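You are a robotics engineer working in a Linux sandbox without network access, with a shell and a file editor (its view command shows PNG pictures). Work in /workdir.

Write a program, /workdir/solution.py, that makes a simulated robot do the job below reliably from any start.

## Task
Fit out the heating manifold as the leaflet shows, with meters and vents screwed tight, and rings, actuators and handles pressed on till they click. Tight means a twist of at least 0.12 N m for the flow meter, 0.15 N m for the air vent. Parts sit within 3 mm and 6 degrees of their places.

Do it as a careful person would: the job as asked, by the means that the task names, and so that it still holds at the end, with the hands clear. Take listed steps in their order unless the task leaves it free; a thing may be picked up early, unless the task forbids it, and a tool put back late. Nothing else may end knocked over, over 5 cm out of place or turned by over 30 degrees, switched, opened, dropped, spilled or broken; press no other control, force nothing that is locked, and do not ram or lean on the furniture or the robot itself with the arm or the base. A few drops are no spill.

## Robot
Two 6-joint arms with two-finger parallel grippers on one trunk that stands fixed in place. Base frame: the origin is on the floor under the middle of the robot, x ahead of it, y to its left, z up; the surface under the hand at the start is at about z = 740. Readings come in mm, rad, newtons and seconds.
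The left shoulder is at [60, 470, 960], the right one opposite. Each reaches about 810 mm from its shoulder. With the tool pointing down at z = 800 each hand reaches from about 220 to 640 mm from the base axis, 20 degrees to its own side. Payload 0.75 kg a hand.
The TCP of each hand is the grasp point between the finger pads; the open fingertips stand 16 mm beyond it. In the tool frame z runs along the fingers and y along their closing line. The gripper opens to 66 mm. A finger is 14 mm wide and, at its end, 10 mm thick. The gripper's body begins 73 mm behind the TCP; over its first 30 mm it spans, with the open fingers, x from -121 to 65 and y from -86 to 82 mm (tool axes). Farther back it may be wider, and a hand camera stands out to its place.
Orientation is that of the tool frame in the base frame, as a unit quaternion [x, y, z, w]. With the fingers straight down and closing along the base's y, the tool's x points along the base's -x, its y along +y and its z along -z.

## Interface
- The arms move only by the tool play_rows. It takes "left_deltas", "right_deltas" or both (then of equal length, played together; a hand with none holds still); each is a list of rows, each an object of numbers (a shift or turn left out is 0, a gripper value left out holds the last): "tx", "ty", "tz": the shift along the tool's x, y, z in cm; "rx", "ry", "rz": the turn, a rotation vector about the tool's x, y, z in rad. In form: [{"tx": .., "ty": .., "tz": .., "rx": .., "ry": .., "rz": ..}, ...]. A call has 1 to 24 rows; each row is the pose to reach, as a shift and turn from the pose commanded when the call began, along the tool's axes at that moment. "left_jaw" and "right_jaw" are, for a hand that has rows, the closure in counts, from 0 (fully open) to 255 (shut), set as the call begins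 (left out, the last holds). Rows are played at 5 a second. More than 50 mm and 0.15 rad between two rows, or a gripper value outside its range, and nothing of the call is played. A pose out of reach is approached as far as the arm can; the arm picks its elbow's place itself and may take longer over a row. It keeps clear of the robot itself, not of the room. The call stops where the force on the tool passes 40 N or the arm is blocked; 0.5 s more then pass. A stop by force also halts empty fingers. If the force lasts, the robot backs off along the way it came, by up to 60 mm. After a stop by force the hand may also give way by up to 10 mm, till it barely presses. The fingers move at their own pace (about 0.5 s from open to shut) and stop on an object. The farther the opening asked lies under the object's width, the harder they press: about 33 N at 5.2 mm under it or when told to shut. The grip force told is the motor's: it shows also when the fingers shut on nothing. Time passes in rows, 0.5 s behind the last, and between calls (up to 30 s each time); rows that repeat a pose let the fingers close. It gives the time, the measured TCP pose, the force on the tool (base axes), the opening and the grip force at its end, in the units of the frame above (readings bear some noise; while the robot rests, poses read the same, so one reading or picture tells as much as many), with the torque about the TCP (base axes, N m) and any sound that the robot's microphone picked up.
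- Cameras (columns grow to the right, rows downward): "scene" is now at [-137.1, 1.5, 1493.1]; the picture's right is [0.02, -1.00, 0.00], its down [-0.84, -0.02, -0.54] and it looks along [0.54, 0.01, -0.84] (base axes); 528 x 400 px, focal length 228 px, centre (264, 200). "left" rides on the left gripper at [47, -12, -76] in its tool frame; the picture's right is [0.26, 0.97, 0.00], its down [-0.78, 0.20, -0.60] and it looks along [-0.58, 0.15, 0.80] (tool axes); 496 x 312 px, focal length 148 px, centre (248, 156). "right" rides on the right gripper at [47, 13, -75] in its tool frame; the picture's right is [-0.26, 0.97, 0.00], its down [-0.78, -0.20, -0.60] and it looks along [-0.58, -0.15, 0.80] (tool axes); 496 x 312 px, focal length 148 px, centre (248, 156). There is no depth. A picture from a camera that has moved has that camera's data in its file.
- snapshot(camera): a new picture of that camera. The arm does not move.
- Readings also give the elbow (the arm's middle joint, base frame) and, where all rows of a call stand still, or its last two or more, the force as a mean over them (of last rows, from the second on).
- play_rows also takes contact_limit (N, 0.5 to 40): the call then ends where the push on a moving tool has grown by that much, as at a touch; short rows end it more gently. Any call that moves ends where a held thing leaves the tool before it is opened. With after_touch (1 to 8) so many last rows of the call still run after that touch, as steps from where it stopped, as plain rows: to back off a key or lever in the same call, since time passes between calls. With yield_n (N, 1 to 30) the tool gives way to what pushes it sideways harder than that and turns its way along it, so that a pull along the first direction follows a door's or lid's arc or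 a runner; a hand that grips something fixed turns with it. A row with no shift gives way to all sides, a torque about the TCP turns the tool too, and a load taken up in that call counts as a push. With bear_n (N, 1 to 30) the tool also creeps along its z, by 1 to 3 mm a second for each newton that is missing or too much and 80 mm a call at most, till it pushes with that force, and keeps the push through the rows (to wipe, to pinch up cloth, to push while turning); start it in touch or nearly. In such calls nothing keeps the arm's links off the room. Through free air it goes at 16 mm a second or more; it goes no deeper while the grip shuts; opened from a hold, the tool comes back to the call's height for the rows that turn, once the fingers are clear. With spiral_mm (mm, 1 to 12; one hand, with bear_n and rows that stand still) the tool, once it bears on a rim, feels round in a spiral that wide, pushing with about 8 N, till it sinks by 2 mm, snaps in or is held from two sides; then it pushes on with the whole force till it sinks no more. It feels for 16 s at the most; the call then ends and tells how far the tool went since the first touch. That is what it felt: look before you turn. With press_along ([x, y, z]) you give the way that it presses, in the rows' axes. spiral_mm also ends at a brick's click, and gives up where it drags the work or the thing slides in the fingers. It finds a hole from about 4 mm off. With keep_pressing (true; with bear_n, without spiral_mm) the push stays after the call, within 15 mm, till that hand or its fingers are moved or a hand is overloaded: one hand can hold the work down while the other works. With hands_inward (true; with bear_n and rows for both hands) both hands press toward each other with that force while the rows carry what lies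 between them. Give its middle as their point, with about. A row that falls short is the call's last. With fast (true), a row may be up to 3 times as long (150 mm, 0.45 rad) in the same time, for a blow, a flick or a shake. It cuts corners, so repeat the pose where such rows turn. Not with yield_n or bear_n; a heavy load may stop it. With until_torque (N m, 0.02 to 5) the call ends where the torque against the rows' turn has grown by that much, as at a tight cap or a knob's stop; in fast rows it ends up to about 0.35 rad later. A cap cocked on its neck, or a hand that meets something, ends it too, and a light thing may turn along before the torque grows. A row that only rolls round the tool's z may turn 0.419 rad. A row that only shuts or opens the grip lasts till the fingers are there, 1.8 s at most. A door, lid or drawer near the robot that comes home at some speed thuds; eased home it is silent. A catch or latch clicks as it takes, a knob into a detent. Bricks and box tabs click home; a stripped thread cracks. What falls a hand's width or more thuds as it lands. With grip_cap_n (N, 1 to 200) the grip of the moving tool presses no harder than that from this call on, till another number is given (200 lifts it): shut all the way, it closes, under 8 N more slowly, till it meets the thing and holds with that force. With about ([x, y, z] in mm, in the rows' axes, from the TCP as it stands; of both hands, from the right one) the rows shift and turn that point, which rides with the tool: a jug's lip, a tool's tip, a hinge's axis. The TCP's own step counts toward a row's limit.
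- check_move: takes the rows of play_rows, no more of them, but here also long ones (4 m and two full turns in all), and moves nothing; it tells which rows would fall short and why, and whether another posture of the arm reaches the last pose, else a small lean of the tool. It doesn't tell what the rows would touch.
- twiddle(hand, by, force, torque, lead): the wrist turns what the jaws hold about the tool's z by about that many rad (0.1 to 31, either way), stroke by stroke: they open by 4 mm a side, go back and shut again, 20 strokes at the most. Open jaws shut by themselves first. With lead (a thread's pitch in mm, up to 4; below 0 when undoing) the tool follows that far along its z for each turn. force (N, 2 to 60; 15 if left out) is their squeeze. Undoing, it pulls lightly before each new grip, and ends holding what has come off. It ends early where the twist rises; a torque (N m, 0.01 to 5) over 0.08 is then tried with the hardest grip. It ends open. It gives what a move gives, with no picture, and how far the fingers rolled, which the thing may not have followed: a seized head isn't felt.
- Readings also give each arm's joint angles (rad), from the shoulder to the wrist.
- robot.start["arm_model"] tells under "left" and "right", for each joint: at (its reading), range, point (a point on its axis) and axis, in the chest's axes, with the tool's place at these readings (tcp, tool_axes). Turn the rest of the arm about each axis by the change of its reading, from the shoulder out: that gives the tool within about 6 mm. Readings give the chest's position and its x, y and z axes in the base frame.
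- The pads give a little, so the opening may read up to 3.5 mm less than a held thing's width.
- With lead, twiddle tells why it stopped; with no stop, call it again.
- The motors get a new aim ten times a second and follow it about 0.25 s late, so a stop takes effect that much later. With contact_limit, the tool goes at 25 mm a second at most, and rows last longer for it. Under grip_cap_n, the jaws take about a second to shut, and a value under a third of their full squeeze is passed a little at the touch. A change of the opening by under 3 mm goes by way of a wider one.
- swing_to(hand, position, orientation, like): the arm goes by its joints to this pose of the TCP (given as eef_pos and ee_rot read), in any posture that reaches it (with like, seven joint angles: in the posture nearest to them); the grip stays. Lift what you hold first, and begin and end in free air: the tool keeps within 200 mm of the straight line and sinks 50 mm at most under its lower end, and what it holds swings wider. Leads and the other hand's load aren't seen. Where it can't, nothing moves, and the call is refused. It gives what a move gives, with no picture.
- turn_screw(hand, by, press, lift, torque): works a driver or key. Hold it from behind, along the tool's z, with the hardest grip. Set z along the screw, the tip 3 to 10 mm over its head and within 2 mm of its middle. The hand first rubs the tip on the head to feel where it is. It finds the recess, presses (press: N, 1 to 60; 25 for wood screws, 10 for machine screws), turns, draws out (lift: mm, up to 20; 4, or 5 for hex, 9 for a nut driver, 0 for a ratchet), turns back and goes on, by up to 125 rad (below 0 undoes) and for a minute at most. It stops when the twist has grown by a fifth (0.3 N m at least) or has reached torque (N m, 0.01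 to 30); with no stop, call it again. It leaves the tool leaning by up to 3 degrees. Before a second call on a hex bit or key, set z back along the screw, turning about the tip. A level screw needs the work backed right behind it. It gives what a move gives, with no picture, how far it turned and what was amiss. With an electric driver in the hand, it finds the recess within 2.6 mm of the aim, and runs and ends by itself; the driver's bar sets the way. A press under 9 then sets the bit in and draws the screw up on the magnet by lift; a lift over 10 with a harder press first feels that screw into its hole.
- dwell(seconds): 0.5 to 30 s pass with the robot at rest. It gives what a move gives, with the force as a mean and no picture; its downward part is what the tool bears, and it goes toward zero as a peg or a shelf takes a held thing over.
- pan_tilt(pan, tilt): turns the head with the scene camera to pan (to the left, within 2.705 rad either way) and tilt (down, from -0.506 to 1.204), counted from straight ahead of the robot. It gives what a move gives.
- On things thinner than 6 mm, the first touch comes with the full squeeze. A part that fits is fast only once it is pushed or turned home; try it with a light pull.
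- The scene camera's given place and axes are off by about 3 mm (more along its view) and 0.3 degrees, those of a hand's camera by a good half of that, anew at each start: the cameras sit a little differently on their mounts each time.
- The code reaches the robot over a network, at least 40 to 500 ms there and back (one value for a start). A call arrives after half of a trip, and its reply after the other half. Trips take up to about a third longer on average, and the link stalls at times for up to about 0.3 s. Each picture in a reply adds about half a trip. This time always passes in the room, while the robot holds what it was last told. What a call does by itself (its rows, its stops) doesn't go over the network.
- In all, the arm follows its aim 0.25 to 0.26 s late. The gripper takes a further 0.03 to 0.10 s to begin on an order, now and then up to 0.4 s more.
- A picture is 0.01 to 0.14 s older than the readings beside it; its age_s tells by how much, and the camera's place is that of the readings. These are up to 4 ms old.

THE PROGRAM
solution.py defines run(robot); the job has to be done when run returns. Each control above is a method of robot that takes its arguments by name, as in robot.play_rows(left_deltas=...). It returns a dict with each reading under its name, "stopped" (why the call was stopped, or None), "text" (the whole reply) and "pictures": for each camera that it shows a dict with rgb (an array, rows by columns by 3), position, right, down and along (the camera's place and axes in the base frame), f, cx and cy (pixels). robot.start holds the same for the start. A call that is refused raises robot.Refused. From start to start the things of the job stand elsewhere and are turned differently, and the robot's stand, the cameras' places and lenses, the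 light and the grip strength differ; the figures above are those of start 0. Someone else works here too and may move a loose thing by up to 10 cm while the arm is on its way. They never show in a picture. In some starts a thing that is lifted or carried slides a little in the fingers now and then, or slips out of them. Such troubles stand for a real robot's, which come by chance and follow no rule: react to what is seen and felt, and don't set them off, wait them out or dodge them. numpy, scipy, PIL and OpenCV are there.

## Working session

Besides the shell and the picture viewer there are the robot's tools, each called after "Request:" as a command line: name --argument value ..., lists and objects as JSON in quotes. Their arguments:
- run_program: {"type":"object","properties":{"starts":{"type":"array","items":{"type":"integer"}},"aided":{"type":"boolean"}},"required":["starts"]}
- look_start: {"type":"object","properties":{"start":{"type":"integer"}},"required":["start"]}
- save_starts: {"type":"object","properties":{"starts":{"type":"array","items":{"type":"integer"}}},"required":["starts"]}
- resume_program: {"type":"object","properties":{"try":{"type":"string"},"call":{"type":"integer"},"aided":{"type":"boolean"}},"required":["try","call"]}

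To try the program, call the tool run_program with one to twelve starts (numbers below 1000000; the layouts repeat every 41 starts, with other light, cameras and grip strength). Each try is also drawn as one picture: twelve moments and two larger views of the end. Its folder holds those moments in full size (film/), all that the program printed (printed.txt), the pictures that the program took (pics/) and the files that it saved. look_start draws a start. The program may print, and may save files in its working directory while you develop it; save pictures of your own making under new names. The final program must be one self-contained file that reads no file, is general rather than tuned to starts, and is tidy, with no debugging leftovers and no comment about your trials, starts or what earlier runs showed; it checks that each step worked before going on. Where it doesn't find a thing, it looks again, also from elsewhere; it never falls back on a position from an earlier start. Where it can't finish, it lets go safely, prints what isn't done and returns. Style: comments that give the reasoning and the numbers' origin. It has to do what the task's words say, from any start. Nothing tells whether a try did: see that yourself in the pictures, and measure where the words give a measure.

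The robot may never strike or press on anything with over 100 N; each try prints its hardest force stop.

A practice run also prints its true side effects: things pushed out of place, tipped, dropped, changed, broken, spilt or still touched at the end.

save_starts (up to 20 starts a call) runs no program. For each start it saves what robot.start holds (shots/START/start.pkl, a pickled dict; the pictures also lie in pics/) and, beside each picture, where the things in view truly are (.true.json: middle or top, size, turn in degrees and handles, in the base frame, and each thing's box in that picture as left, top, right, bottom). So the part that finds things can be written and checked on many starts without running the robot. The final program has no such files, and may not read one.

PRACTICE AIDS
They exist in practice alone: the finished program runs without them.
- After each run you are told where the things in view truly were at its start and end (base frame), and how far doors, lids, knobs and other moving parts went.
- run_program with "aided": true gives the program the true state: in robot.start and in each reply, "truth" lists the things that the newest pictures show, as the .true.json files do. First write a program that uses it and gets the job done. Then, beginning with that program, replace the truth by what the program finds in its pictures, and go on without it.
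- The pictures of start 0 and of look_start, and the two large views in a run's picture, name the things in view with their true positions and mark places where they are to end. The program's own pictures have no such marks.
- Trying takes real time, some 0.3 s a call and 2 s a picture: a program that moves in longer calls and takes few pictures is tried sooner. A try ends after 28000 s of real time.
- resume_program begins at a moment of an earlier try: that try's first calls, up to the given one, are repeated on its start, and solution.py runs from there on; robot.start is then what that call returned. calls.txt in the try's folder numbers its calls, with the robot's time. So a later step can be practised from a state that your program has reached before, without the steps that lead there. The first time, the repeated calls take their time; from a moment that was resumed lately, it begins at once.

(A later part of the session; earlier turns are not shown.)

```bash
cd /workdir; cat src/h_work.py
```

```text
from g_plan import *  # DEV

# ---------------------------------------------------------------- handling a part

class Load:
    """A part between the fingers. They fix its y and keep its axis square to y; it may still slide and swivel."""

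    def __init__(self, kind, held, width):
        self.kind, self.width = kind, width
        self.pose = self.gripped = held       # in the tool frame: as known now, and as expected from the grip
        self.spreads = np.array([0.9, 0.9, 0.03])

    def moved(self, change):
        """The gripped pose after a slide along the tool's x and z and a swivel about its y."""
        return pose(self.gripped[:3, 3] + [change[0], 0, change[1]], turn(change[2] * EY) @ self.gripped[:3, :3])

    def observe(self, eyes, view):
        """Corrects the pose by a picture; returns whether that showed the part."""
        slid = [self.pose @ pose(share * self.kind.length * EZ) for share in (-0.25, 0.25)]
        swivelled = [self.pose @ pose(np.zeros(3), turn(by * EY)) for by in (-0.4, 0.4, np.pi)]
        s = eyes.best_reading(view, self.kind, view.tool @ np.array([self.pose, *slid, *swivelled]))
        if s.seen < 0.5:
            return False
        if self.kind is not RING and s.axis @ (view.tool @ self.gripped)[:3, 2] < -0.5:      # it was taken end for end
            self.gripped = self.gripped @ pose(np.zeros(3), turn(np.pi * EY))
        axes, expected = view.tool[:3, :3], view.tool @ self.gripped
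        slides, swivel = axes[:, [0, 2]], np.cross(axes[:, 1], expected[:3, 2])
        axis = -s.axis if self.kind is RING and s.axis @ expected[:3, 2] < 0 else s.axis
        weight = np.zeros((3, 3))
        weight[:2, :2], weight[2, 2] = slides.T @ s.weight @ slides, swivel @ s.axis_weight @ swivel + 1e-3
        seen = np.append(np.linalg.solve(weight[:2, :2], slides.T @ s.weight @ (s.middle - expected[:3, 3])),
                         np.arctan2(axis @ swivel, axis @ expected[:3, 2]))
        if misfit(seen, np.linalg.inv(np.linalg.inv(weight) + np.diag(self.spreads ** 2))) > 20:
            self.spreads = np.array([5.0, 5.0, 0.25])      # it has slid, so the picture knows better
        self.pose = self.moved(np.linalg.solve(weight + np.diag(self.spreads ** -2), weight @ seen))
        return True


class WayIn:
    """The line along which a held part comes to its seat, turned as in a given frame."""

    def __init__(self, scene, arm, seat, frame):
        self.scene, self.arm, self.seat, self.load = scene, arm, seat, arm.load
        self.local, self.axis = inverse(scene.manifold.pose) @ frame, scene.seat_pose(seat)[:3, 2]
        self.offset = np.zeros(3)

    def goal(self, out):
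        """The tool pose at which the part is this far out of its place."""
        return shifted(self.scene.manifold.pose @ self.local, out * self.axis + self.offset) @ inverse(self.load.pose)

    def remaining(self):
        return (self.arm.tool @ self.load.pose - self.scene.seat_pose(self.seat))[:3, 3] @ self.axis

    def resistance(self):
        return self.arm.force @ self.axis


class Stuck(Trouble):
    """A part didn't go in, and is still in the fingers."""


class Hands:
    """The steps that the job is made of. Each checks its outcome and raises Trouble if that is wrong."""

    def __init__(self, robot):
        self.robot, self.scene = robot, Scene()
        self.arms = [Arm(robot, "left"), Arm(robot, "right")]
        self.planner = Planner(self.scene, self.arms)
        self.parked = set()
        self.last_seen = {}      # for each kind, where a part of it was last in a hand
        self.suspects = []       # points at which something may have gone astray

    # -------- getting there

    def way_up(self, arm, q, heights):
        """Joint readings from q upward, 10 mm apart, and the index of the first from which the hand may travel."""
        poses = shifted(arm.true(q), np.arange(10, 260, 10)[:, None] * EZ)
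        ups = arm.joints(poses)
        straight = np.cumprod(arm.reaches(poses) & (ups[:, 2] > 0.4) & (np.abs(ups - np.vstack([q, ups[:-1]])) < 0.3).all(1))
        way = np.vstack([q, ups[straight > 0]])
        # Where the arm is too short to go on straight up, the shoulder lifts it as a whole.
        way = np.vstack([way, way[-1] - np.outer(0.016 * np.arange(1, 31), np.eye(6)[1])])
        free = heights.free_to_travel(arm.true(way), arm)
        return way, int(free.argmax()) if free.any() else len(way) - 1

    def travel(self, arm, goal, descend=True):
        """Goes up, over and (with descend) straight down to a pose; the other arm first makes way."""
        for other in self.arms:
            if other is not arm:
                self.park(other)
        self.parked.discard(arm)
        self.go_over(arm, goal, descend)

    def go_over(self, arm, goal, descend):
        if not arm.reaches(goal):
            raise Trouble("a pose is out of reach")
        heights = Heights(self.scene.solids())
        (up, i), (down, j) = (self.way_up(arm, q, heights) for q in (arm.q, arm.joints(goal)))
        for extra in range(0, 30, 2):
            rise, fall = up[:i + extra + 1], down[:j + extra + 1]
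            over = np.linspace(rise[-1], fall[-1], 40)
            if heights.free_to_travel(arm.true(over), arm).all():
                break
        else:
            raise Trouble("there is no free way")
        distances, rotations = apart(arm.true(over[:-1]), arm.true(over[1:]))
        over = np.linspace(over[0], over[-1], int(max(distances.max() / 32, rotations.max() / 0.1) * 39) + 2)
        # The top is held for a row, so that the lagging arm doesn't cut the corner on its way down.
        fall = fall if descend else fall[j:]
        stopped = arm.follow(np.vstack([rise[2::2], over, *([fall[-1], fall[:-1:2][::-1]] if len(fall) > 1 else [])]))
        self.feel_load(arm)
        if stopped:
            raise Trouble("the way was stopped: %s" % stopped)

    def park(self, arm):
        """High up in front of its own shoulder, an arm is clear of the other one and of everything on the table."""
        if arm not in self.parked:
            self.go_over(arm, pointing_down([330, arm.shoulder[1] * 1.06, 1060]), True)
            self.parked.add(arm)

    def hover(self, arm, goal):
        """Goes to where the hand's camera has a good view of what lies at the goal, and takes a picture."""
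        backed = shifted(goal, -np.outer([70, 45, 20], goal[:3, 2]))
        backed = backed[arm.reaches(backed) & (apply(backed, BODY)[..., 0].min(-1) > TRUNK_FRONT + 10)]
        self.travel(arm, [*backed, goal][0], descend=False)
        return arm.look()

    def look_over(self, point, yaw=0.0, back=0.0, arm=None, search=True):
        """Takes in a picture of a point from above. With yaw 0 the camera looks away from the arm's shoulder."""
        arm = arm or min(self.arms, key=lambda arm: norm(arm.shoulder - point))
        outward = unit((point - arm.shoulder) * [1, 1, 0])
        yaw += np.arctan2(*outward[1::-1])
        # The camera looks 36 degrees past the fingers, so they hang before the point; if that is too far out, nearer in.
        poses = np.array([pointing_down([*(point - back * heading(yaw) - inward * outward)[:2], max(point[2] + 90, TABLE_Z + 135)],
                                        yaw, lean * outward) for inward in [*range(0, 200, 20), -40, -80] for lean in (0.0, 0.3)])
        poses = poses[arm.reaches(poses) & (Heights(self.scene.solids()).gap(apply(poses, BODY), 4) > -60)]
        if not len(poses):
            return None
        if not arm.load:
            arm.aim_jaws(FULL_OPENING)
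        self.travel(arm, poses[0], descend=False)
        view = arm.look()
        self.scene.observe(view, search)
        return view

    def rise(self, arm):
        """Goes straight up till the hand is free to travel; returns why it was stopped, or None."""
        way, top = self.way_up(arm, arm.q, Heights(self.scene.solids()))
        return arm.follow(way[np.r_[1:top:2, top]]) if top else None

    # -------- taking and leaving

    def feel_load(self, arm):
        if arm.load and arm.opening < 3:
            kind, arm.load = arm.load.kind, None
            self.last_seen[kind] = arm.tool[:3, 3] * [1, 1, 0] + TABLE_Z * EZ
            raise Trouble("the %s slipped out" % kind.name)

    def best_tool(self, arm, heights, frames, held, span, rise=60 * EZ):
        """Of the frames that a part may take, the one that suits the hand best, and the opening to work with."""
        tools = frames @ inverse(held)
        for eased in range(3):
            costs = self.planner.rate([arm], heights, tools, span, rise, eased)[0] + 0.1 * apart(tools, arm.tool)[1]
            best = costs.argmin()
            if np.isfinite(costs[best]):
                room = heights.room(tools[best:best + 1], span, eased)[0]
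                return frames[best], min(span + 2 * heights.PLAY[room - 1], FULL_OPENING)
        raise Trouble("there is no room for the hand")

    def sight(self, thing, view):
        """Takes in a picture that has to show the thing."""
        before = thing.sightings[-1]
        self.scene.observe(view)
        if thing.sightings[-1] is before or thing not in self.scene.things:
            thing.belief -= 1
            self.scene.tidy()
            raise Trouble("the %s isn't where it was" % thing.kind.name)

    def pick(self, plan):
        arm, thing, kind = plan.arm, plan.thing, plan.thing.kind
        grasp, held, width, span, _ = plan.grasp
        seat = self.scene.seat_around(thing)
        self.last_seen[kind] = thing.middle

        def choose(frames):
            if not len(frames):
                raise Trouble("the %s lies otherwise than it seemed" % kind.name)
            return self.best_tool(arm, Heights(self.scene.solids([thing], seat)), frames, inverse(grasp), span,
                                  self.planner.rise_from(seat) if seat else 60 * EZ)

        arm.aim_jaws(FULL_OPENING)
        view = self.hover(arm, plan.frame @ grasp)
        thing.doubt()
        self.sight(thing, view)
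        frame, _ = choose(frames_of(kind, thing.pose))
        # A second look from just over the part: it is sharper, and someone may have moved the part meanwhile.
        tips = finger_points(frame @ grasp, width)[:, 2].min()
        self.travel(arm, shifted(frame @ grasp, max(apply(frame, kind.points)[:, 2].max() + 8 - tips, 22) * EZ))
        self.sight(thing, arm.look())
        frames = frames_of(kind, thing.pose)
        frame, opening = choose(frames[apart(frames, frame)[1] < 0.45])
        goal = frame @ grasp
        # Should this fail, the next plan will rather try another way.
        self.planner.setbacks.append(goal)
        arm.aim_jaws(opening)
        arm.settle(shifted(goal, (arm.tool[2, 3] - goal[2, 3]) * EZ), EZ, 1.0)
        if arm.opening > opening + 2:
            arm.stay()
        stopped = arm.move(goal, 8)
        if not stopped:
            arm.settle(goal, EZ, 1.0)
        if stopped or arm.tool[2, 3] - goal[2, 3] > 3.5:
            raise Trouble("the fingers met something on their way to the %s" % kind.name)
        arm.grip(0)
        # The pads give by up to 3.5 mm, and a hexagon is 3.5 mm narrower over its flats.
        if not -5.5 < arm.opening - width < 2.5:
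            closed = arm.opening
            arm.grip(opening)
            thing.belief -= 1.5
            raise Trouble("the fingers closed to %.0f mm on the %s, not to %.0f" % (closed, kind.name, width))
        # Closing squares the part up with the pads; what remains of the hand's miss is a slide and a swivel.
        load, missed = Load(kind, inverse(held), width), inverse(arm.tool) @ goal @ inverse(held)
        slide, swivel = missed[:3, 3] - load.pose[:3, 3], rotvec(missed[:3, :3] @ load.pose[:3, :3].T)[1]
        load.pose = load.gripped = load.moved([slide[0], slide[2], swivel])
        if thing.axis[2] < 0.999 or span != width:
            load.spreads = np.array([1.3, 1.3, 0.07])
        arm.load = load
        self.scene.forget(thing)
        self.lift(arm, seat)
        self.planner.setbacks.pop()

    def drag(self, plan):
        """The pads grip better than the table does, so a part under a pressing fingertip comes along."""
        arm, thing, planned = plan.arm, plan.thing, plan.thing.middle
        arm.aim_jaws(FULL_OPENING)
        self.travel(arm, shifted(plan.start, 25 * EZ))
        thing.doubt()
        self.sight(thing, arm.look())
        start = shifted(plan.start, thing.middle - planned)
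        self.planner.setbacks.append(start)
        arm.grip(0)
        arm.move(shifted(start, 6 * EZ), 6)
        arm.settle(shifted(start, 6 * EZ), EZ, 1.0)
        path = arm.joints(shifted(start, np.r_[np.zeros(5), np.linspace(0, 1, 15)][:, None] * plan.shift + 2 * EZ))
        arm.follow(path, bear_n=3, press_along=(-start[2, :3]).tolist())
        self.rise(arm)
        self.scene.forget(thing)
        self.look_over(thing.middle + plan.shift / 2)

    def lift(self, arm, seat):
        """Takes the load up, first drawing it out of a seat or from under the manifold if it lies there."""
        if seat:
            shifts = [(seat.mouth + 10) * self.scene.seat_pose(seat)[:3, 2]]
        else:
            heights, points = Heights(self.scene.solids()), apply(arm.tool @ arm.load.pose, arm.load.kind.points)
            shifts = [reach * heading(azimuth) for reach in range(0, 70, 10) for azimuth in np.arange(12) * 30 * DEG]
            shift = next((s for s in shifts if heights.gap(points + s + 45 * EZ, 0) > 0 and self.planner.rate(
                [arm], heights, shifted(arm.tool, s + 15 * EZ)[None], arm.load.width, 45 * EZ, 1) < np.inf), 0 * EZ)
            shifts = [15 * EZ, shift + 15 * EZ] if shift.any() else [24 * EZ]
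        stopped = any(arm.move(goal, 8) for goal in [shifted(arm.tool, s) for s in shifts]) or self.rise(arm)
        self.feel_load(arm)
        if stopped:
            raise Trouble("the lift was stopped: %s" % arm.reply["stopped"])

    def let_go(self, arm, opening):
        arm.restate_command()
        arm.grip(opening)
        arm.load = None

    def set_down(self, arm, rest):
        load, kind = arm.load, arm.load.kind
        frame, _ = self.best_tool(arm, Heights(self.scene.solids()), frames_of(kind, rest), load.pose, load.width)
        view = self.hover(arm, frame @ inverse(load.pose))
        self.scene.observe(view)
        load.observe(self.scene.eyes, view)
        heights = Heights(self.scene.solids())
        if heights.gap(apply(rest, kind.points), 2) < -2:
            raise Trouble("the place for the %s is taken" % kind.name)
        frame, opening = self.best_tool(arm, heights, frames_of(kind, rest), load.pose, load.width)
        goal = frame @ inverse(load.pose)
        self.travel(arm, shifted(goal, 14 * EZ))
        # The soft arm turns 1.5 mm too many into a touch of 2 N or so.
        if not arm.move(shifted(goal, -1.5 * EZ), 4) and arm.tool[2, 3] > goal[2, 3] + 1.8:
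            arm.settle(goal, EZ, 4.0)
        self.feel_load(arm)
        self.let_go(arm, opening + 4)
        self.scene.expect(kind, rest)
        self.last_seen[kind] = rest[:3, 3]
        self.rise(arm)

    def put_away(self, arm, avoid=None):
        """Sets the load down at the best place that its grip allows."""
        load, kind, heights = arm.load, arm.load.kind, Heights(self.scene.solids())
        places = self.planner.resting_places(heights, kind, kind.rests, arm, avoid)
        # At worst it is let go just as it hangs under upright fingers, when these or it are nearly down.
        for cost, rest in places[::3]:
            hanging = pointing_down(0 * EZ, np.arctan2(*(rest[:3, 3] - arm.shoulder)[1::-1])) @ load.pose
            up = max(-apply(hanging, kind.points)[:, 2].min(), FINGER_TIP + 4) - kind.lowest(rest[:3, :3])
            places.append((cost + 8, shifted(hanging, rest[:3, 3] + up * EZ)))
        costs = [cost + self.planner.rate([arm], heights, frames_of(kind, rest) @ inverse(load.pose), load.width).min()
                 for cost, rest in places]
        if not np.isfinite(costs).any():
            raise Trouble("there is no place for the %s" % kind.name)
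        self.set_down(arm, places[np.argmin(costs)][1])

    # -------- fitting

    def aim(self, arm, high):
        """Finds the manifold and the load anew in a picture, and returns whether the load showed.

        From high up, the hand looks on till the manifold is sure.
        """
        view = arm.look()
        self.scene.observe(view, search=False)
        showed = arm.load and arm.load.observe(self.scene.eyes, view)
        for yaw in (0.0, 1.0, -1.0, 2.0) * high:
            if self.scene.manifold.missed == 0 and self.scene.manifold.agreeing >= 2:
                return showed
            self.look_over(apply(self.scene.manifold.pose, [[-90, 0, 100]])[0], yaw, 60, arm, search=False)
        if high:
            raise Trouble("the manifold isn't where it was")
        return showed

    def line_up(self, arm, seat):
        """Brings the load before its seat, by pictures from two heights; returns its way in and the opening to let go with."""
        scene, load, showed = self.scene, arm.load, False
        scene.manifold.doubt(1.0)
        for high in (True, False):
            frame, opening = self.best_tool(arm, Heights(scene.solids(bare=seat)), frames_of(seat.kind, scene.seat_pose(seat)),
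                                            load.pose, load.width, self.planner.rise_from(seat))
            way = WayIn(scene, arm, seat, frame)
            self.travel(arm, way.goal(seat.mouth + 12 + 6 * high), descend=not high)
            showed |= self.aim(arm, high)
        if not showed or angle((arm.tool @ load.pose)[:3, 2], frame[:3, 2]) > 0.6:
            self.planner.setbacks.append(way.goal(0))
            raise Trouble("the %s isn't in the fingers as it was thought to be" % seat.kind.name)
        return way, opening

    def probe(self, arm, seat, way):
        """One try at the way in. It goes in stages, since 6 mm too far on a rim are only some 10 N on the soft arm."""
        arm.move(way.goal(seat.mouth + 4.5), 4)
        arm.settle(way.goal(seat.mouth + 4.5), way.axis, 0.5, 2.0)
        self.trace("over", arm, way.remaining())  # DEV
        if way.remaining() > seat.mouth + 6.5 and way.resistance() > 10:
            self.suspects.append(self.scene.seat_pose(seat)[:3, 3])
            raise Trouble("something is in the way of the %s" % seat.name)
        for out in sorted({max(out, seat.thread) for out in (seat.mouth - 5.5, seat.entry - 5.5, 0)}, reverse=True):
            if seat.kind is CAP:
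                arm.edge(way.goal(out), 3)
            else:
                arm.move(way.goal(out), 6 if out > seat.entry - 7 and way.remaining() < seat.mouth else 3)
            self.feel_load(arm)
            self.trace("stage %d" % out, arm, way.remaining())  # DEV
            if way.remaining() > out + (1.5 if way.resistance() > 7.5 else 3):
                return

    def fit(self, arm, seat):
        load, near = arm.load, seat.thread + 2.5
        way, opening = self.line_up(arm, seat)
        arm.clicked = False
        # A level push strays up and down by 2 mm, and the robot's spiral sags in it, so a cap is rather tried again and again.
        for up, aside in ((0.5, 0), (2, 0), (-1, 0), (0.5, 1.5), (0.5, -1.5)) if seat.kind is CAP else ((0, 0),):
            way.offset = up * EZ + aside * np.cross(EZ, way.axis)
            self.probe(arm, seat, way)
            if way.remaining() < seat.mouth - 6:
                break
        push = dict(press_along=(-way.axis @ arm.tool[:3, :3]).tolist())
        if way.remaining() > near and not arm.clicked:
            arm.stay(2, bear_n=12, spiral_mm=4.5, **push)
            self.trace("spiral", arm, way.remaining())  # DEV
        for force in (14, 20, 26) if seat.clicks else (8,) if seat.kind is CAP else ():
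            if not arm.clicked and way.remaining() < 6:
                arm.stay(6, bear_n=force, **push)
                self.trace("push %d" % force, arm, way.remaining())  # DEV
        self.scene.manifold.doubt(1.5)
        self.feel_load(arm)
        # A part that stands further out than this may be cocked in its hole.
        if not (arm.clicked if seat.clicks else way.remaining() < near):
            short = way.remaining()
            self.planner.setbacks.append(way.goal(0))
            arm.move(way.goal(seat.mouth + 10), 6)
            load.spreads = np.maximum(load.spreads, [2.0, 2.0, 0.08])
            raise Stuck("the %s stuck %.0f mm short" % (seat.name, short))
        self.let_go(arm, opening)
        seat.filled, seat.done = True, seat.clicks
        self.rise(arm)

    def sits(self, seat, allowed):
        """Whether pictures show a part in its seat, at most so far out; and all that they show of it."""
        scene, sightings, outs, weights = self.scene, [], [], []
        for yaw in (0.0, 1.3, -1.3, 2.2):
            view = self.look_over(scene.seat_pose(seat)[:3, 3], yaw, 70, search=False)
            t = scene.seat_pose(seat)
            cocked = pose(7 * EZ, turn(np.vstack([0 * EZ, 0.45 * heading(np.arange(4) * np.pi / 2)])))
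            s = view and scene.eyes.best_reading(view, seat.kind, [t, *(t @ cocked)])
            if not s or s.seen < 0.5:
                continue
            sightings.append(s)
            # Where on the seat's axis the part is seen, if it is on that axis.
            axis, miss = t[:3, 2], s.middle - t[:3, 3]
            out = axis @ s.weight @ miss / misfit(axis, s.weight)
            self.trace("inspect seen %.2f out %.1f sd %.1f off %.1f tilt %.0f" % (s.seen, out, misfit(axis, s.weight) ** -0.5, misfit(s.middle - t[:3, 3] - out * axis, loosened(s.weight, 1.0)), angle(s.axis, axis) / DEG), seat)  # DEV
            if misfit(miss - out * axis, loosened(s.weight, 1.0)) < 12 and angle(s.axis, axis) < 0.25:
                outs.append(out)
                weights.append(misfit(axis, s.weight))
                if np.average(outs, weights=weights) + (yaw < 2) * sum(weights) ** -0.5 < allowed:
                    return True, sightings
        return False, sightings

    def inspect(self, seat):
        """Makes sure that a part sits in its place, or on its thread; if it doesn't, it counts as loose again."""
        well, sightings = self.sits(seat, 2.6 + 1.6 * seat.thread)
        if not well:
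            seat.filled = seat.done = False
            seat.turned, self.last_seen[seat.kind] = 0.0, self.scene.seat_pose(seat)[:3, 3]
            self.suspects.append(self.last_seen[seat.kind])
            if sightings:
                self.scene.expect(seat.kind, min(sightings, key=lambda s: s.blur).pose)
            raise Trouble("the %s doesn't sit in its place" % seat.name)

    def stroke_range(self, heights, arm, tool, width):
        """The joints for the start of the longest clockwise roll that has room, and that roll's length."""
        q = np.tile(arm.joints(tool), (109, 1))
        q[:, 5] = arm.sign * np.linspace(-2.7, 2.7, 109)
        room = heights.room(arm.true(q), width)
        for least in (3, 2, 1):
            # For each roll, how many more follow it without a break.
            runs = np.array([np.cumprod(room[i:i + 55] >= least).sum() for i in range(len(q))])
            if runs.max() > (30 if least > 1 else 8):
                break
        else:
            raise Trouble("there is no room to turn")
        return q[runs.argmax()], 0.05 * (runs.max() - 1)

    def tighten(self, seat):
        """Screws a part down by strokes of the wrist, with the fingers straight over its top."""
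        scene, kind = self.scene, seat.kind
        # The width held and the TCP's height over the foot. A meter is held just over its hexagon,
        # since a weak grip slips on its thin tube at little more than the twist that is asked for.
        width, hold = (19.5, 45) if kind is METER else (30.4, 59)

        def grip_point():
            return scene.seat_pose(seat)[:3, 3] + (hold - kind.length / 2) * EZ

        arm = min(self.arms, key=lambda arm: norm(arm.shoulder - grip_point()))
        q, stroke = self.stroke_range(Heights(scene.solids(bare=seat)), arm, pointing_down(grip_point()), width)
        arm.aim_jaws(FULL_OPENING)
        self.travel(arm, arm.true(q), descend=False)
        self.aim(arm, False)
        goal = pose(grip_point(), arm.true(q)[:3, :3])
        above = shifted(goal, (kind.length + seat.thread + 3 + FINGER_TIP - hold) * EZ)
        arm.grip(width + 8)
        arm.move(above)
        arm.settle(above, EZ, 1.0)
        if not arm.move(goal, 8):
            arm.settle(goal, EZ)
        # The wrist's own friction shows in the torque; the readings while the part is loose tell how much.
        loose, snug, limit = [0.06], [], seat.turned + 4.5 * 2 * np.pi

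        def tight():
            """Readings scatter by 0.03 N m, so one has to be far over the mark, a few well over it, or many just over it."""
            return any(len(snug) >= least and np.mean(snug[-count:]) > factor * seat.torque
                       for least, count, factor in ((2, 1, 2.3), (4, 3, 1.6), (12, 8, 1.1)))

        while not tight() and seat.turned < limit and len(snug) < 20:
            arm.grip(0)
            # The fingertips may catch a meter's hexagon, which is up to 6.5 mm wider.
            opening = max(width, arm.opening) + 8
            if not -4.5 < arm.opening - width < 7:
                arm.grip(opening)
                raise Trouble("the fingers missed the %s" % seat.name)
            left = stroke
            while not tight() and left > 0.05:
                # The thread has three turns; then the twist rises within half a rad, so that bit goes in short steps.
                if snug:
                    went = arm.roll(min(0.12, left), 0.13)
                else:
                    went = arm.roll(left, 0.3 if seat.turned + left < 17 else 0.12, until_torque=seat.torque)
                twist = arm.moment[2] - np.median(loose)
                if arm.reply["stopped"] or twist > 0.6 * seat.torque:
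                    snug.append(max(twist, 0))
                elif len(snug) < 3 or max(twist, *snug[-2:]) < 0.6 * seat.torque:
                    loose, snug = loose + [arm.moment[2]], []
                else:
                    snug.append(twist)
                # Fingers that slip for long work their way off the part, so they take it anew after 0.6 rad.
                seat.turned, left = seat.turned + went, min(left - max(went, 0.05), 0.6 if snug else np.inf)
                note("twist", round(seat.turned, 2), round(arm.moment[2], 3), arm.reply["stopped"] and "STOP", arm.reply[arm.side + "_finger_force"], arm.robot.yaw(kind, arm))  # DEV
            self.let_go(arm, opening)
            if not tight():
                arm.roll((q[5] - arm.q[5]) * arm.sign, 0.4)
        scene.manifold.doubt(1.5)
        self.rise(arm)
        if not tight():
            raise Trouble("the %s doesn't get tight" % seat.name)
        if seat.turned < 16 and not self.sits(seat, 2.6)[0]:
            raise Trouble("the %s got tight before its three turns" % seat.name)

    def trace(self, *words):  # DEV
        pass  # DEV
```

```bash
cd /workdir; cat src/i_job.py; cat devrun.py
```

```text
from h_work import *  # DEV

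# ---------------------------------------------------------------- the job

class NotFound(Exception):
    """The kit could not be made out, so nothing more can be done."""


class Job(Hands):
    ATTEMPTS = 20      # troubles that one seat may meet before the job is given up

    def __init__(self, robot):
        super().__init__(robot)
        self.searches = 0
        self.sought = dict.fromkeys(KINDS, 0)      # how many parts of each kind have been sought in vain
        self.troubles = (Trouble, robot.Refused, np.linalg.LinAlgError)

    # -------- finding everything

    def survey_poses(self, arm, seed, count=16):
        """Varied postures high over the arm's side of the table: the calibration needs every joint moved widely."""
        random, heights, found = np.random.default_rng(seed), Heights(self.scene.solids()), []
        while len(found) < count:
            position = random.uniform([280, -520 if arm.sign > 0 else -80, 940], [520, 120 if arm.sign > 0 else 440, 1000])
            outward = np.arctan2(*(position - arm.shoulder)[1::-1])
            lean = random.uniform(0, 0.6) * heading(random.uniform(0, 2 * np.pi))
            t = pointing_down(position, outward + random.uniform(-2.6, 2.6), lean)
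            ahead = position + t[:3, 2] * (position[2] - TABLE_Z) / -t[2, 2]
            if arm.reaches(t) and abs(arm.joints(t)[3]) < 1.6 and ahead[0] > 300 and heights.free_to_travel(t[None], arm)[0]:
                found.append(arm.joints(t))
        return arm.true(np.array(sorted(found, key=lambda q: q[5])))

    def survey_views(self, seed):
        views = []
        for arm in self.arms:
            for t in self.survey_poses(arm, seed):
                try:
                    self.travel(arm, t)
                    views.append(arm.look())
                except self.troubles as trouble:
                    note("survey:", trouble)
        return views

    def survey(self, calibrating):
        """Finds the kit afresh, at first also calibrating the arms; if that fails, takes more pictures from elsewhere."""
        views, self.scene.located = [], False
        for seed in range(3):
            views += self.survey_views(seed)
            if calibrating:
                pairs, miss = calibrate(self.arms, views)
                note("calibration: %d pairs agree, to %.2f mm" % (pairs, miss))
                if pairs < 600 or miss > 1.2:
                    continue
                self.scene.table_edge = cloth_edge(views)
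            self.scene.things = []
            for view in views:
                self.scene.observe(view)
            if self.scene.locate():
                return
        raise NotFound("the manifold and the board were not found")

    def search(self, kind):
        """Looks all over the work area, outward from where a part of this kind was last, till none is missing."""
        board, manifold = self.scene.board.pose, self.scene.manifold.pose
        points = np.vstack([apply(board, [[x, y, 0] for y in (-200, -60, 80, 220, 340) for x in (-130, 10, 150)]),
                            apply(manifold, [[x, y, 0] for x in (-90, 30, 150) for y in (-140, 0, 130)])])
        last, yaw = self.last_seen.get(kind, board[:3, 3]), (0.0, 1.6, -1.6, 2.6)[self.searches % 4]
        self.searches += 1
        for point in [last] + sorted(points, key=lambda point: norm(point - last)):
            self.look_over(point, yaw, 30)
            # What has been seen just once is looked at from other sides, which either bears it out or not.
            for side in (1.2, -1.2):
                for thing in self.scene.parts(kind):
                    if thing.belief < 1.5:
                        self.look_over(thing.middle, yaw + side, 30)
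            if self.scene.missing(kind) <= 0:
                return

    def take_stock(self):
        """A part that has gone astray may lie in the way, so it is sought at once, though only once."""
        while self.suspects:
            point = self.suspects.pop()
            for yaw in (0.0, 1.3):
                self.look_over(point, yaw, 60)
        for kind in KINDS:
            if self.scene.missing(kind) > self.sought[kind]:
                note("looking for a %s" % kind.name)
                self.search(kind)
            self.sought[kind] = max(0, self.scene.missing(kind))

    # -------- going on

    def advance(self, seat, attempt):
        """Takes the next step toward a finished seat."""
        if seat.filled:
            self.inspect(seat)
            if seat.thread:
                self.tighten(seat)
            seat.done = True
            return
        self.take_stock()
        plan = self.planner.next_step(seat)
        if plan is None:
            for thing in self.scene.parts(seat.kind):
                thing.doubt()
                self.look_over(thing.middle, attempt % 3 - 1.0)
            if self.scene.missing(seat.kind) > 0 or attempt % 4 == 3:
                self.search(seat.kind)
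            raise Trouble("no %s could be got at" % seat.kind.name)
        note("%s: the %s arm goes for the %s at %s" % (seat.name, plan.arm.side, plan.thing.kind.name, plan.thing.middle.round()))
        if isinstance(plan, Drag):
            self.drag(plan)
            return
        self.pick(plan)
        if plan.rest is not None:
            self.set_down(plan.arm, plan.rest)
        elif plan.seat is None:
            self.put_away(plan.arm, plan.avoid)
        else:
            try:
                self.fit(plan.arm, seat)
            except Stuck as trouble:
                note(trouble)
                self.fit(plan.arm, seat)

    def recover(self):
        """Brings the hands back to free air, empty, and looks at what is under them."""
        for arm in self.arms:
            if arm not in self.parked:
                if arm.jaw == 255 and not arm.load:
                    arm.grip(arm.opening + 8)
                self.rise(arm)
        if self.scene.lost:
            self.survey(calibrating=False)
        for arm in self.arms:
            if arm.load:
                self.feel_load(arm)
                self.put_away(arm)
            if arm not in self.parked:
                arm.aim_jaws(FULL_OPENING)
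                arm.stay(3)
                self.scene.observe(arm.look())

    def complete(self, seat):
        """Works at a seat till it is done, or has met too many troubles."""
        attempt, shaken = 0, False
        self.planner.setbacks = []
        for _ in range(3 * self.ATTEMPTS):
            if seat.done or attempt == self.ATTEMPTS:
                break
            try:
                if shaken or self.scene.lost:
                    self.recover()
                    shaken = False
                self.advance(seat, attempt)
            except self.troubles as trouble:
                note(trouble)
                attempt, shaken = attempt + 1, True
        return seat.done

    def work(self):
        self.survey(calibrating=True)
        if all(self.complete(seat) for seat in self.scene.seats):
            # What merely sits in or on its place may have been shifted by the later steps.
            for seat in self.scene.seats:
                if seat.kind in (THERMOMETER, CAP):
                    seat.done = False
                    self.complete(seat)

    def withdraw(self):
        """Leaves the hands empty and clear of the work, whatever has gone before."""
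        for _ in range(3):
            try:
                if self.scene.located and any(arm.load or arm.jaw == 255 for arm in self.arms):
                    self.recover()
                for arm in self.arms:
                    self.park(arm)
                return
            except (NotFound, *self.troubles) as trouble:
                note(trouble)


def run(robot):
    job = Job(robot)
    try:
        job.work()
    except NotFound as trouble:
        note(trouble)
    finally:
        job.withdraw()
        for seat in job.scene.seats:
            if not seat.done:
                print("not done:", seat.name)
"""practice wrapper: logs, records pictures with the truth, checkpoints"""
import os; os.environ['OMP_NUM_THREADS']=os.environ['OPENBLAS_NUM_THREADS']='1'
from dev import *
import a_base,b_arm,c_calib,d_kit,e_net,f_scene,g_plan,h_work,i_job,traceback,copy
from i_job import *
cv2.setNumThreads(1)
NAMES=['flow meter','lock ring','valve insert','valve actuator','air vent','dial thermometer','blue wing handle','red wing handle','inlet cap']
class S: robot=None; job=None; pics=0; board=None; known=[]; off=np.zeros(3)
def dnote(*w): log('[%d p%d t%.0f c%.0f]'%(S.robot.n,S.pics,S.robot.last['clock'],time.process_time()),*w)
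for m in (a_base,b_arm,c_calib,d_kit,e_net,f_scene,g_plan,h_work,i_job): m.note=dnote
_look=Arm.look
def look(a):
    v=_look(a); v.truth=S.robot.truth; sc=S.job.scene; S.pics+=1; v.number=S.pics
    with open('views.pkl','ab') as f: pickle.dump(dict(png=cv2.imencode('.png',v.rgb)[1],f=v.f,q=v.q,side=a.side,opening=a.opening,truth=v.truth,call=S.robot.n,tag='near' if sc.located else 'survey',
        held=a.load and (a.load.kind.index,a.load.gripped,a.load.pose),filled=[s.filled+s.done for s in sc.seats],manifold=copy.copy(sc.manifold.state),boardstate=copy.copy(sc.board.state),
        things=[(t.mark,t.pose,t.belief) for t in sc.things if t.kind]),f)
    return v
Arm.look=look
def truth_propose(eyes,v):
    out=[]; T=list(v.truth)
    if not S.job.scene.located:
        B=pose([S.board[0]-.5,S.board[1],740]); M=B@pose([0,-437,0],turn(-np.pi/2*EZ))
        out+=[Sighting(m,apply(F,[p])[0]) for F,ms in((B,BOARD_MARKS),(M,MANIFOLD_MARKS)) for m,p in [(m,p[:3,3] if p.ndim>1 else p) for m,p in ms]]
    for t in T:
        c=np.array(t['centre'],float)
        if t['name'] in NAMES:
            k=NAMES.index(t['name']); w=heading(np.array(t['yaw']*DEG)); a=t['tilt']*DEG
            if t['tilt']<8 or t['tilt']>172: out.append(Sighting(k,c,EZ*np.sign(np.cos(a)),w))
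            elif k in(6,7): out+=[Sighting(k,c,R@EZ,R@w) for R in [turn(heading(np.array(t['yaw']*DEG+np.pi/2*j))*a) for j in range(4)]]
            else: out+=[Sighting(k,c,heading(z)*np.sin(a)+EZ*np.cos(a)) for z in np.arange(6)*np.pi/3]
        elif 'pack' in t['name']: out.append(Sighting(PACK,c))
    if S.leaflet:
        t=S.leaflet; a=t['yaw']*DEG; e,b=heading(np.array(a)),heading(np.array(a+np.pi/2)); out+=[Sighting(CORNER,np.array(t['centre'])*[1,1,0]-g*e*210-b*96.5+740*EZ,g*e) for g in(1,-1)]
    return [s for s in out if v.shows(s.middle,450)]
def checkpoint(job):
    sc=job.scene; os.makedirs('ck',exist_ok=True)
    st=dict(arms=[(a.shoulder,a.mount,a.unknowns,a.command,a.command_known,a.jaw,a in job.parked) for a in job.arms],seats=[(s.filled,s.done) for s in sc.seats],fix=[(f.state,f.weight) for f in(sc.manifold,sc.board)],edge=sc.table_edge,
            things=[{k:v for k,v in t.__dict__.items() if k not in('scene','kind')} for t in sc.things],board=S.board,leaflet=S.leaflet)
    pickle.dump(st,open('ck/%d.pkl'%S.robot.n,'wb'))
def restore(job,path):
    st=pickle.load(open(path,'rb')); sc=job.scene; S.board,S.leaflet=st['board'],st['leaflet']
    for a,(sh,m,u,c,k,j,p) in zip(job.arms,st['arms']):
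        a.shoulder,a.mount=sh,m; a.calibrate(u); a.read(S.robot.start); a.command,a.command_known,a.jaw=c,k,j
        if p: job.parked.add(a)
    for s,(f,d) in zip(sc.seats,st['seats']): s.filled,s.done=f,d
    for f,(s,w) in zip((sc.manifold,sc.board),st['fix']): f.state,f.weight=s,w
    sc.table_edge=st['edge']; sc.located=True
    for d in st['things']: t=Thing.__new__(Thing); t.__dict__.update(d); t.scene=sc; t.kind=KINDS[t.mark] if t.mark<PORT else None; sc.things.append(t)
def truth_of(kind,p):
    c=[t for t in S.robot.truth or [] if t['name']==NAMES[kind.index]]
    return min(c,key=lambda t:norm(t['centre']-p)) if c else None
Rec.yaw=lambda r,kind,arm:(lambda t:t and (t['yaw'],t['centre'][2]))(truth_of(kind,arm.tool[:3,3]))
def tell(tag,arm):
    if not arm.load: return
    p=(arm.tool@arm.load.pose); t=truth_of(arm.load.kind,p[:3,3]); ch=arm.load.pose[:3,3]-arm.load.gripped[:3,3]
    dnote('  ',tag,'w %.1f'%arm.opening,'slid',ch[[0,2]].round(1),'%.1f'%(apart(arm.load.pose,arm.load.gripped)[1]/DEG),*(('true-est',(t['centre']-p[:3,3]).round(1),'tilt',t['tilt'],'%.0f'%(angle(p[:3,2],EZ)/DEG)) if t else ()))
class DevJob(Job):
    def advance(s,seat,n):
        checkpoint(s)
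        if S.robot.n>S.limit or s.scene.seats.index(seat)>=S.seats: raise SystemExit
        super().advance(seat,n)
        if seat.done:
            p=s.scene.seat_pose(seat)[:3,3]; t=truth_of(seat.kind,p); dnote('DONE',seat.name,*(((t['centre']-p).round(1),t['tilt']) if t else ()))
    def trace(s,tag,arm,left=None):
        if left is None:
            p=s.scene.seat_pose(arm)[:3,3]; t=truth_of(arm.kind,p); dnote('  ',tag,*(((t['centre']-p).round(1),t['tilt']) if t else ()))
        else: tell('%s left %.1f F %s'%(tag,left,arm.force.round()),arm)
    def survey(s,calibrating):
        if S.resume and calibrating: return restore(s,S.resume)
        if not calibrating: dnote('RESURVEY',s.scene.manifold.missed,s.scene.board.missed)
        super().survey(calibrating); sc=s.scene; pickle.dump([(a.shoulder,a.mount,a.unknowns) for a in s.arms],open('cal.pkl','wb'))
        dnote('board',sc.board.state,'manifold',sc.manifold.state,'edge',sc.table_edge,'parts',[len(sc.parts(k)) for k in KINDS],'weak',[(t.mark,t.middle.round().tolist(),round(t.belief,1)) for t in sc.things if t.belief<2],'corner',[(t.middle.round().tolist(),t.axis.round(2).tolist()) for t in sc.things if t.mark==CORNER])
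    def aim(s,arm,high):
        r=super().aim(arm,high); tell('aim %s marks %d %s'%('' if r else 'UNSEEN',s.scene.manifold.agreeing,s.scene.manifold.state*[1,1,57.3]),arm); return r
    def let_go(s,arm,o): tell('release',arm); super().let_go(arm,o)
def go(robot,resume=None,limit=4000,seats=99,cheat=False):
    t0=time.time(); robot=S.robot=Rec(robot); S.resume,S.limit,S.seats=resume,limit,seats; T=robot.truth or []
    S.board=next((t['centre'] for t in T if t['name']=='manifold kit board'),None); S.leaflet=next((t for t in T if t['name']=='manifold leaflet'),None)
    if resume: robot.start['pictures']=None; init=Arm.__init__
    if cheat: Eyes.propose=truth_propose
    try:
        if resume:
            def arm_init(a,r,side): a.robot,a.side,a.jaw,a.load,a.clicked=r,side,0,None,False; Kinematics.__init__(a,side,[0,0,0],np.eye(4))
            Arm.__init__=arm_init
        job=S.job=DevJob(robot)
        if not resume:
            if T: robot.pan_tilt(pan=2.5,tilt=0.0); robot.snapshot(camera='scene')
            robot.pan_tilt(pan=-.35,tilt=.8)
            if cheat and (S.board is None or S.leaflet is None):
                for t in json_truth(): S.board=t['centre'] if t['name']=='manifold kit board' else S.board; S.leaflet=t if t['name']=='manifold leaflet' else S.leaflet
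        job.work(); job.withdraw()
    except SystemExit: pass
    except Exception: log(traceback.format_exc())
    dnote('END real %.0f s; not done:'%(time.time()-t0),[s.name for s in S.job.scene.seats if not s.done][:2])
def json_truth():
    s=int(os.getcwd().split('start')[-1]); s=100+(s-100)%41; D=pickle.load(open('/workdir/data/A%d.pkl'%s,'rb')); return D['first']+[t for v in D['views'] for t in v['truth']]
```

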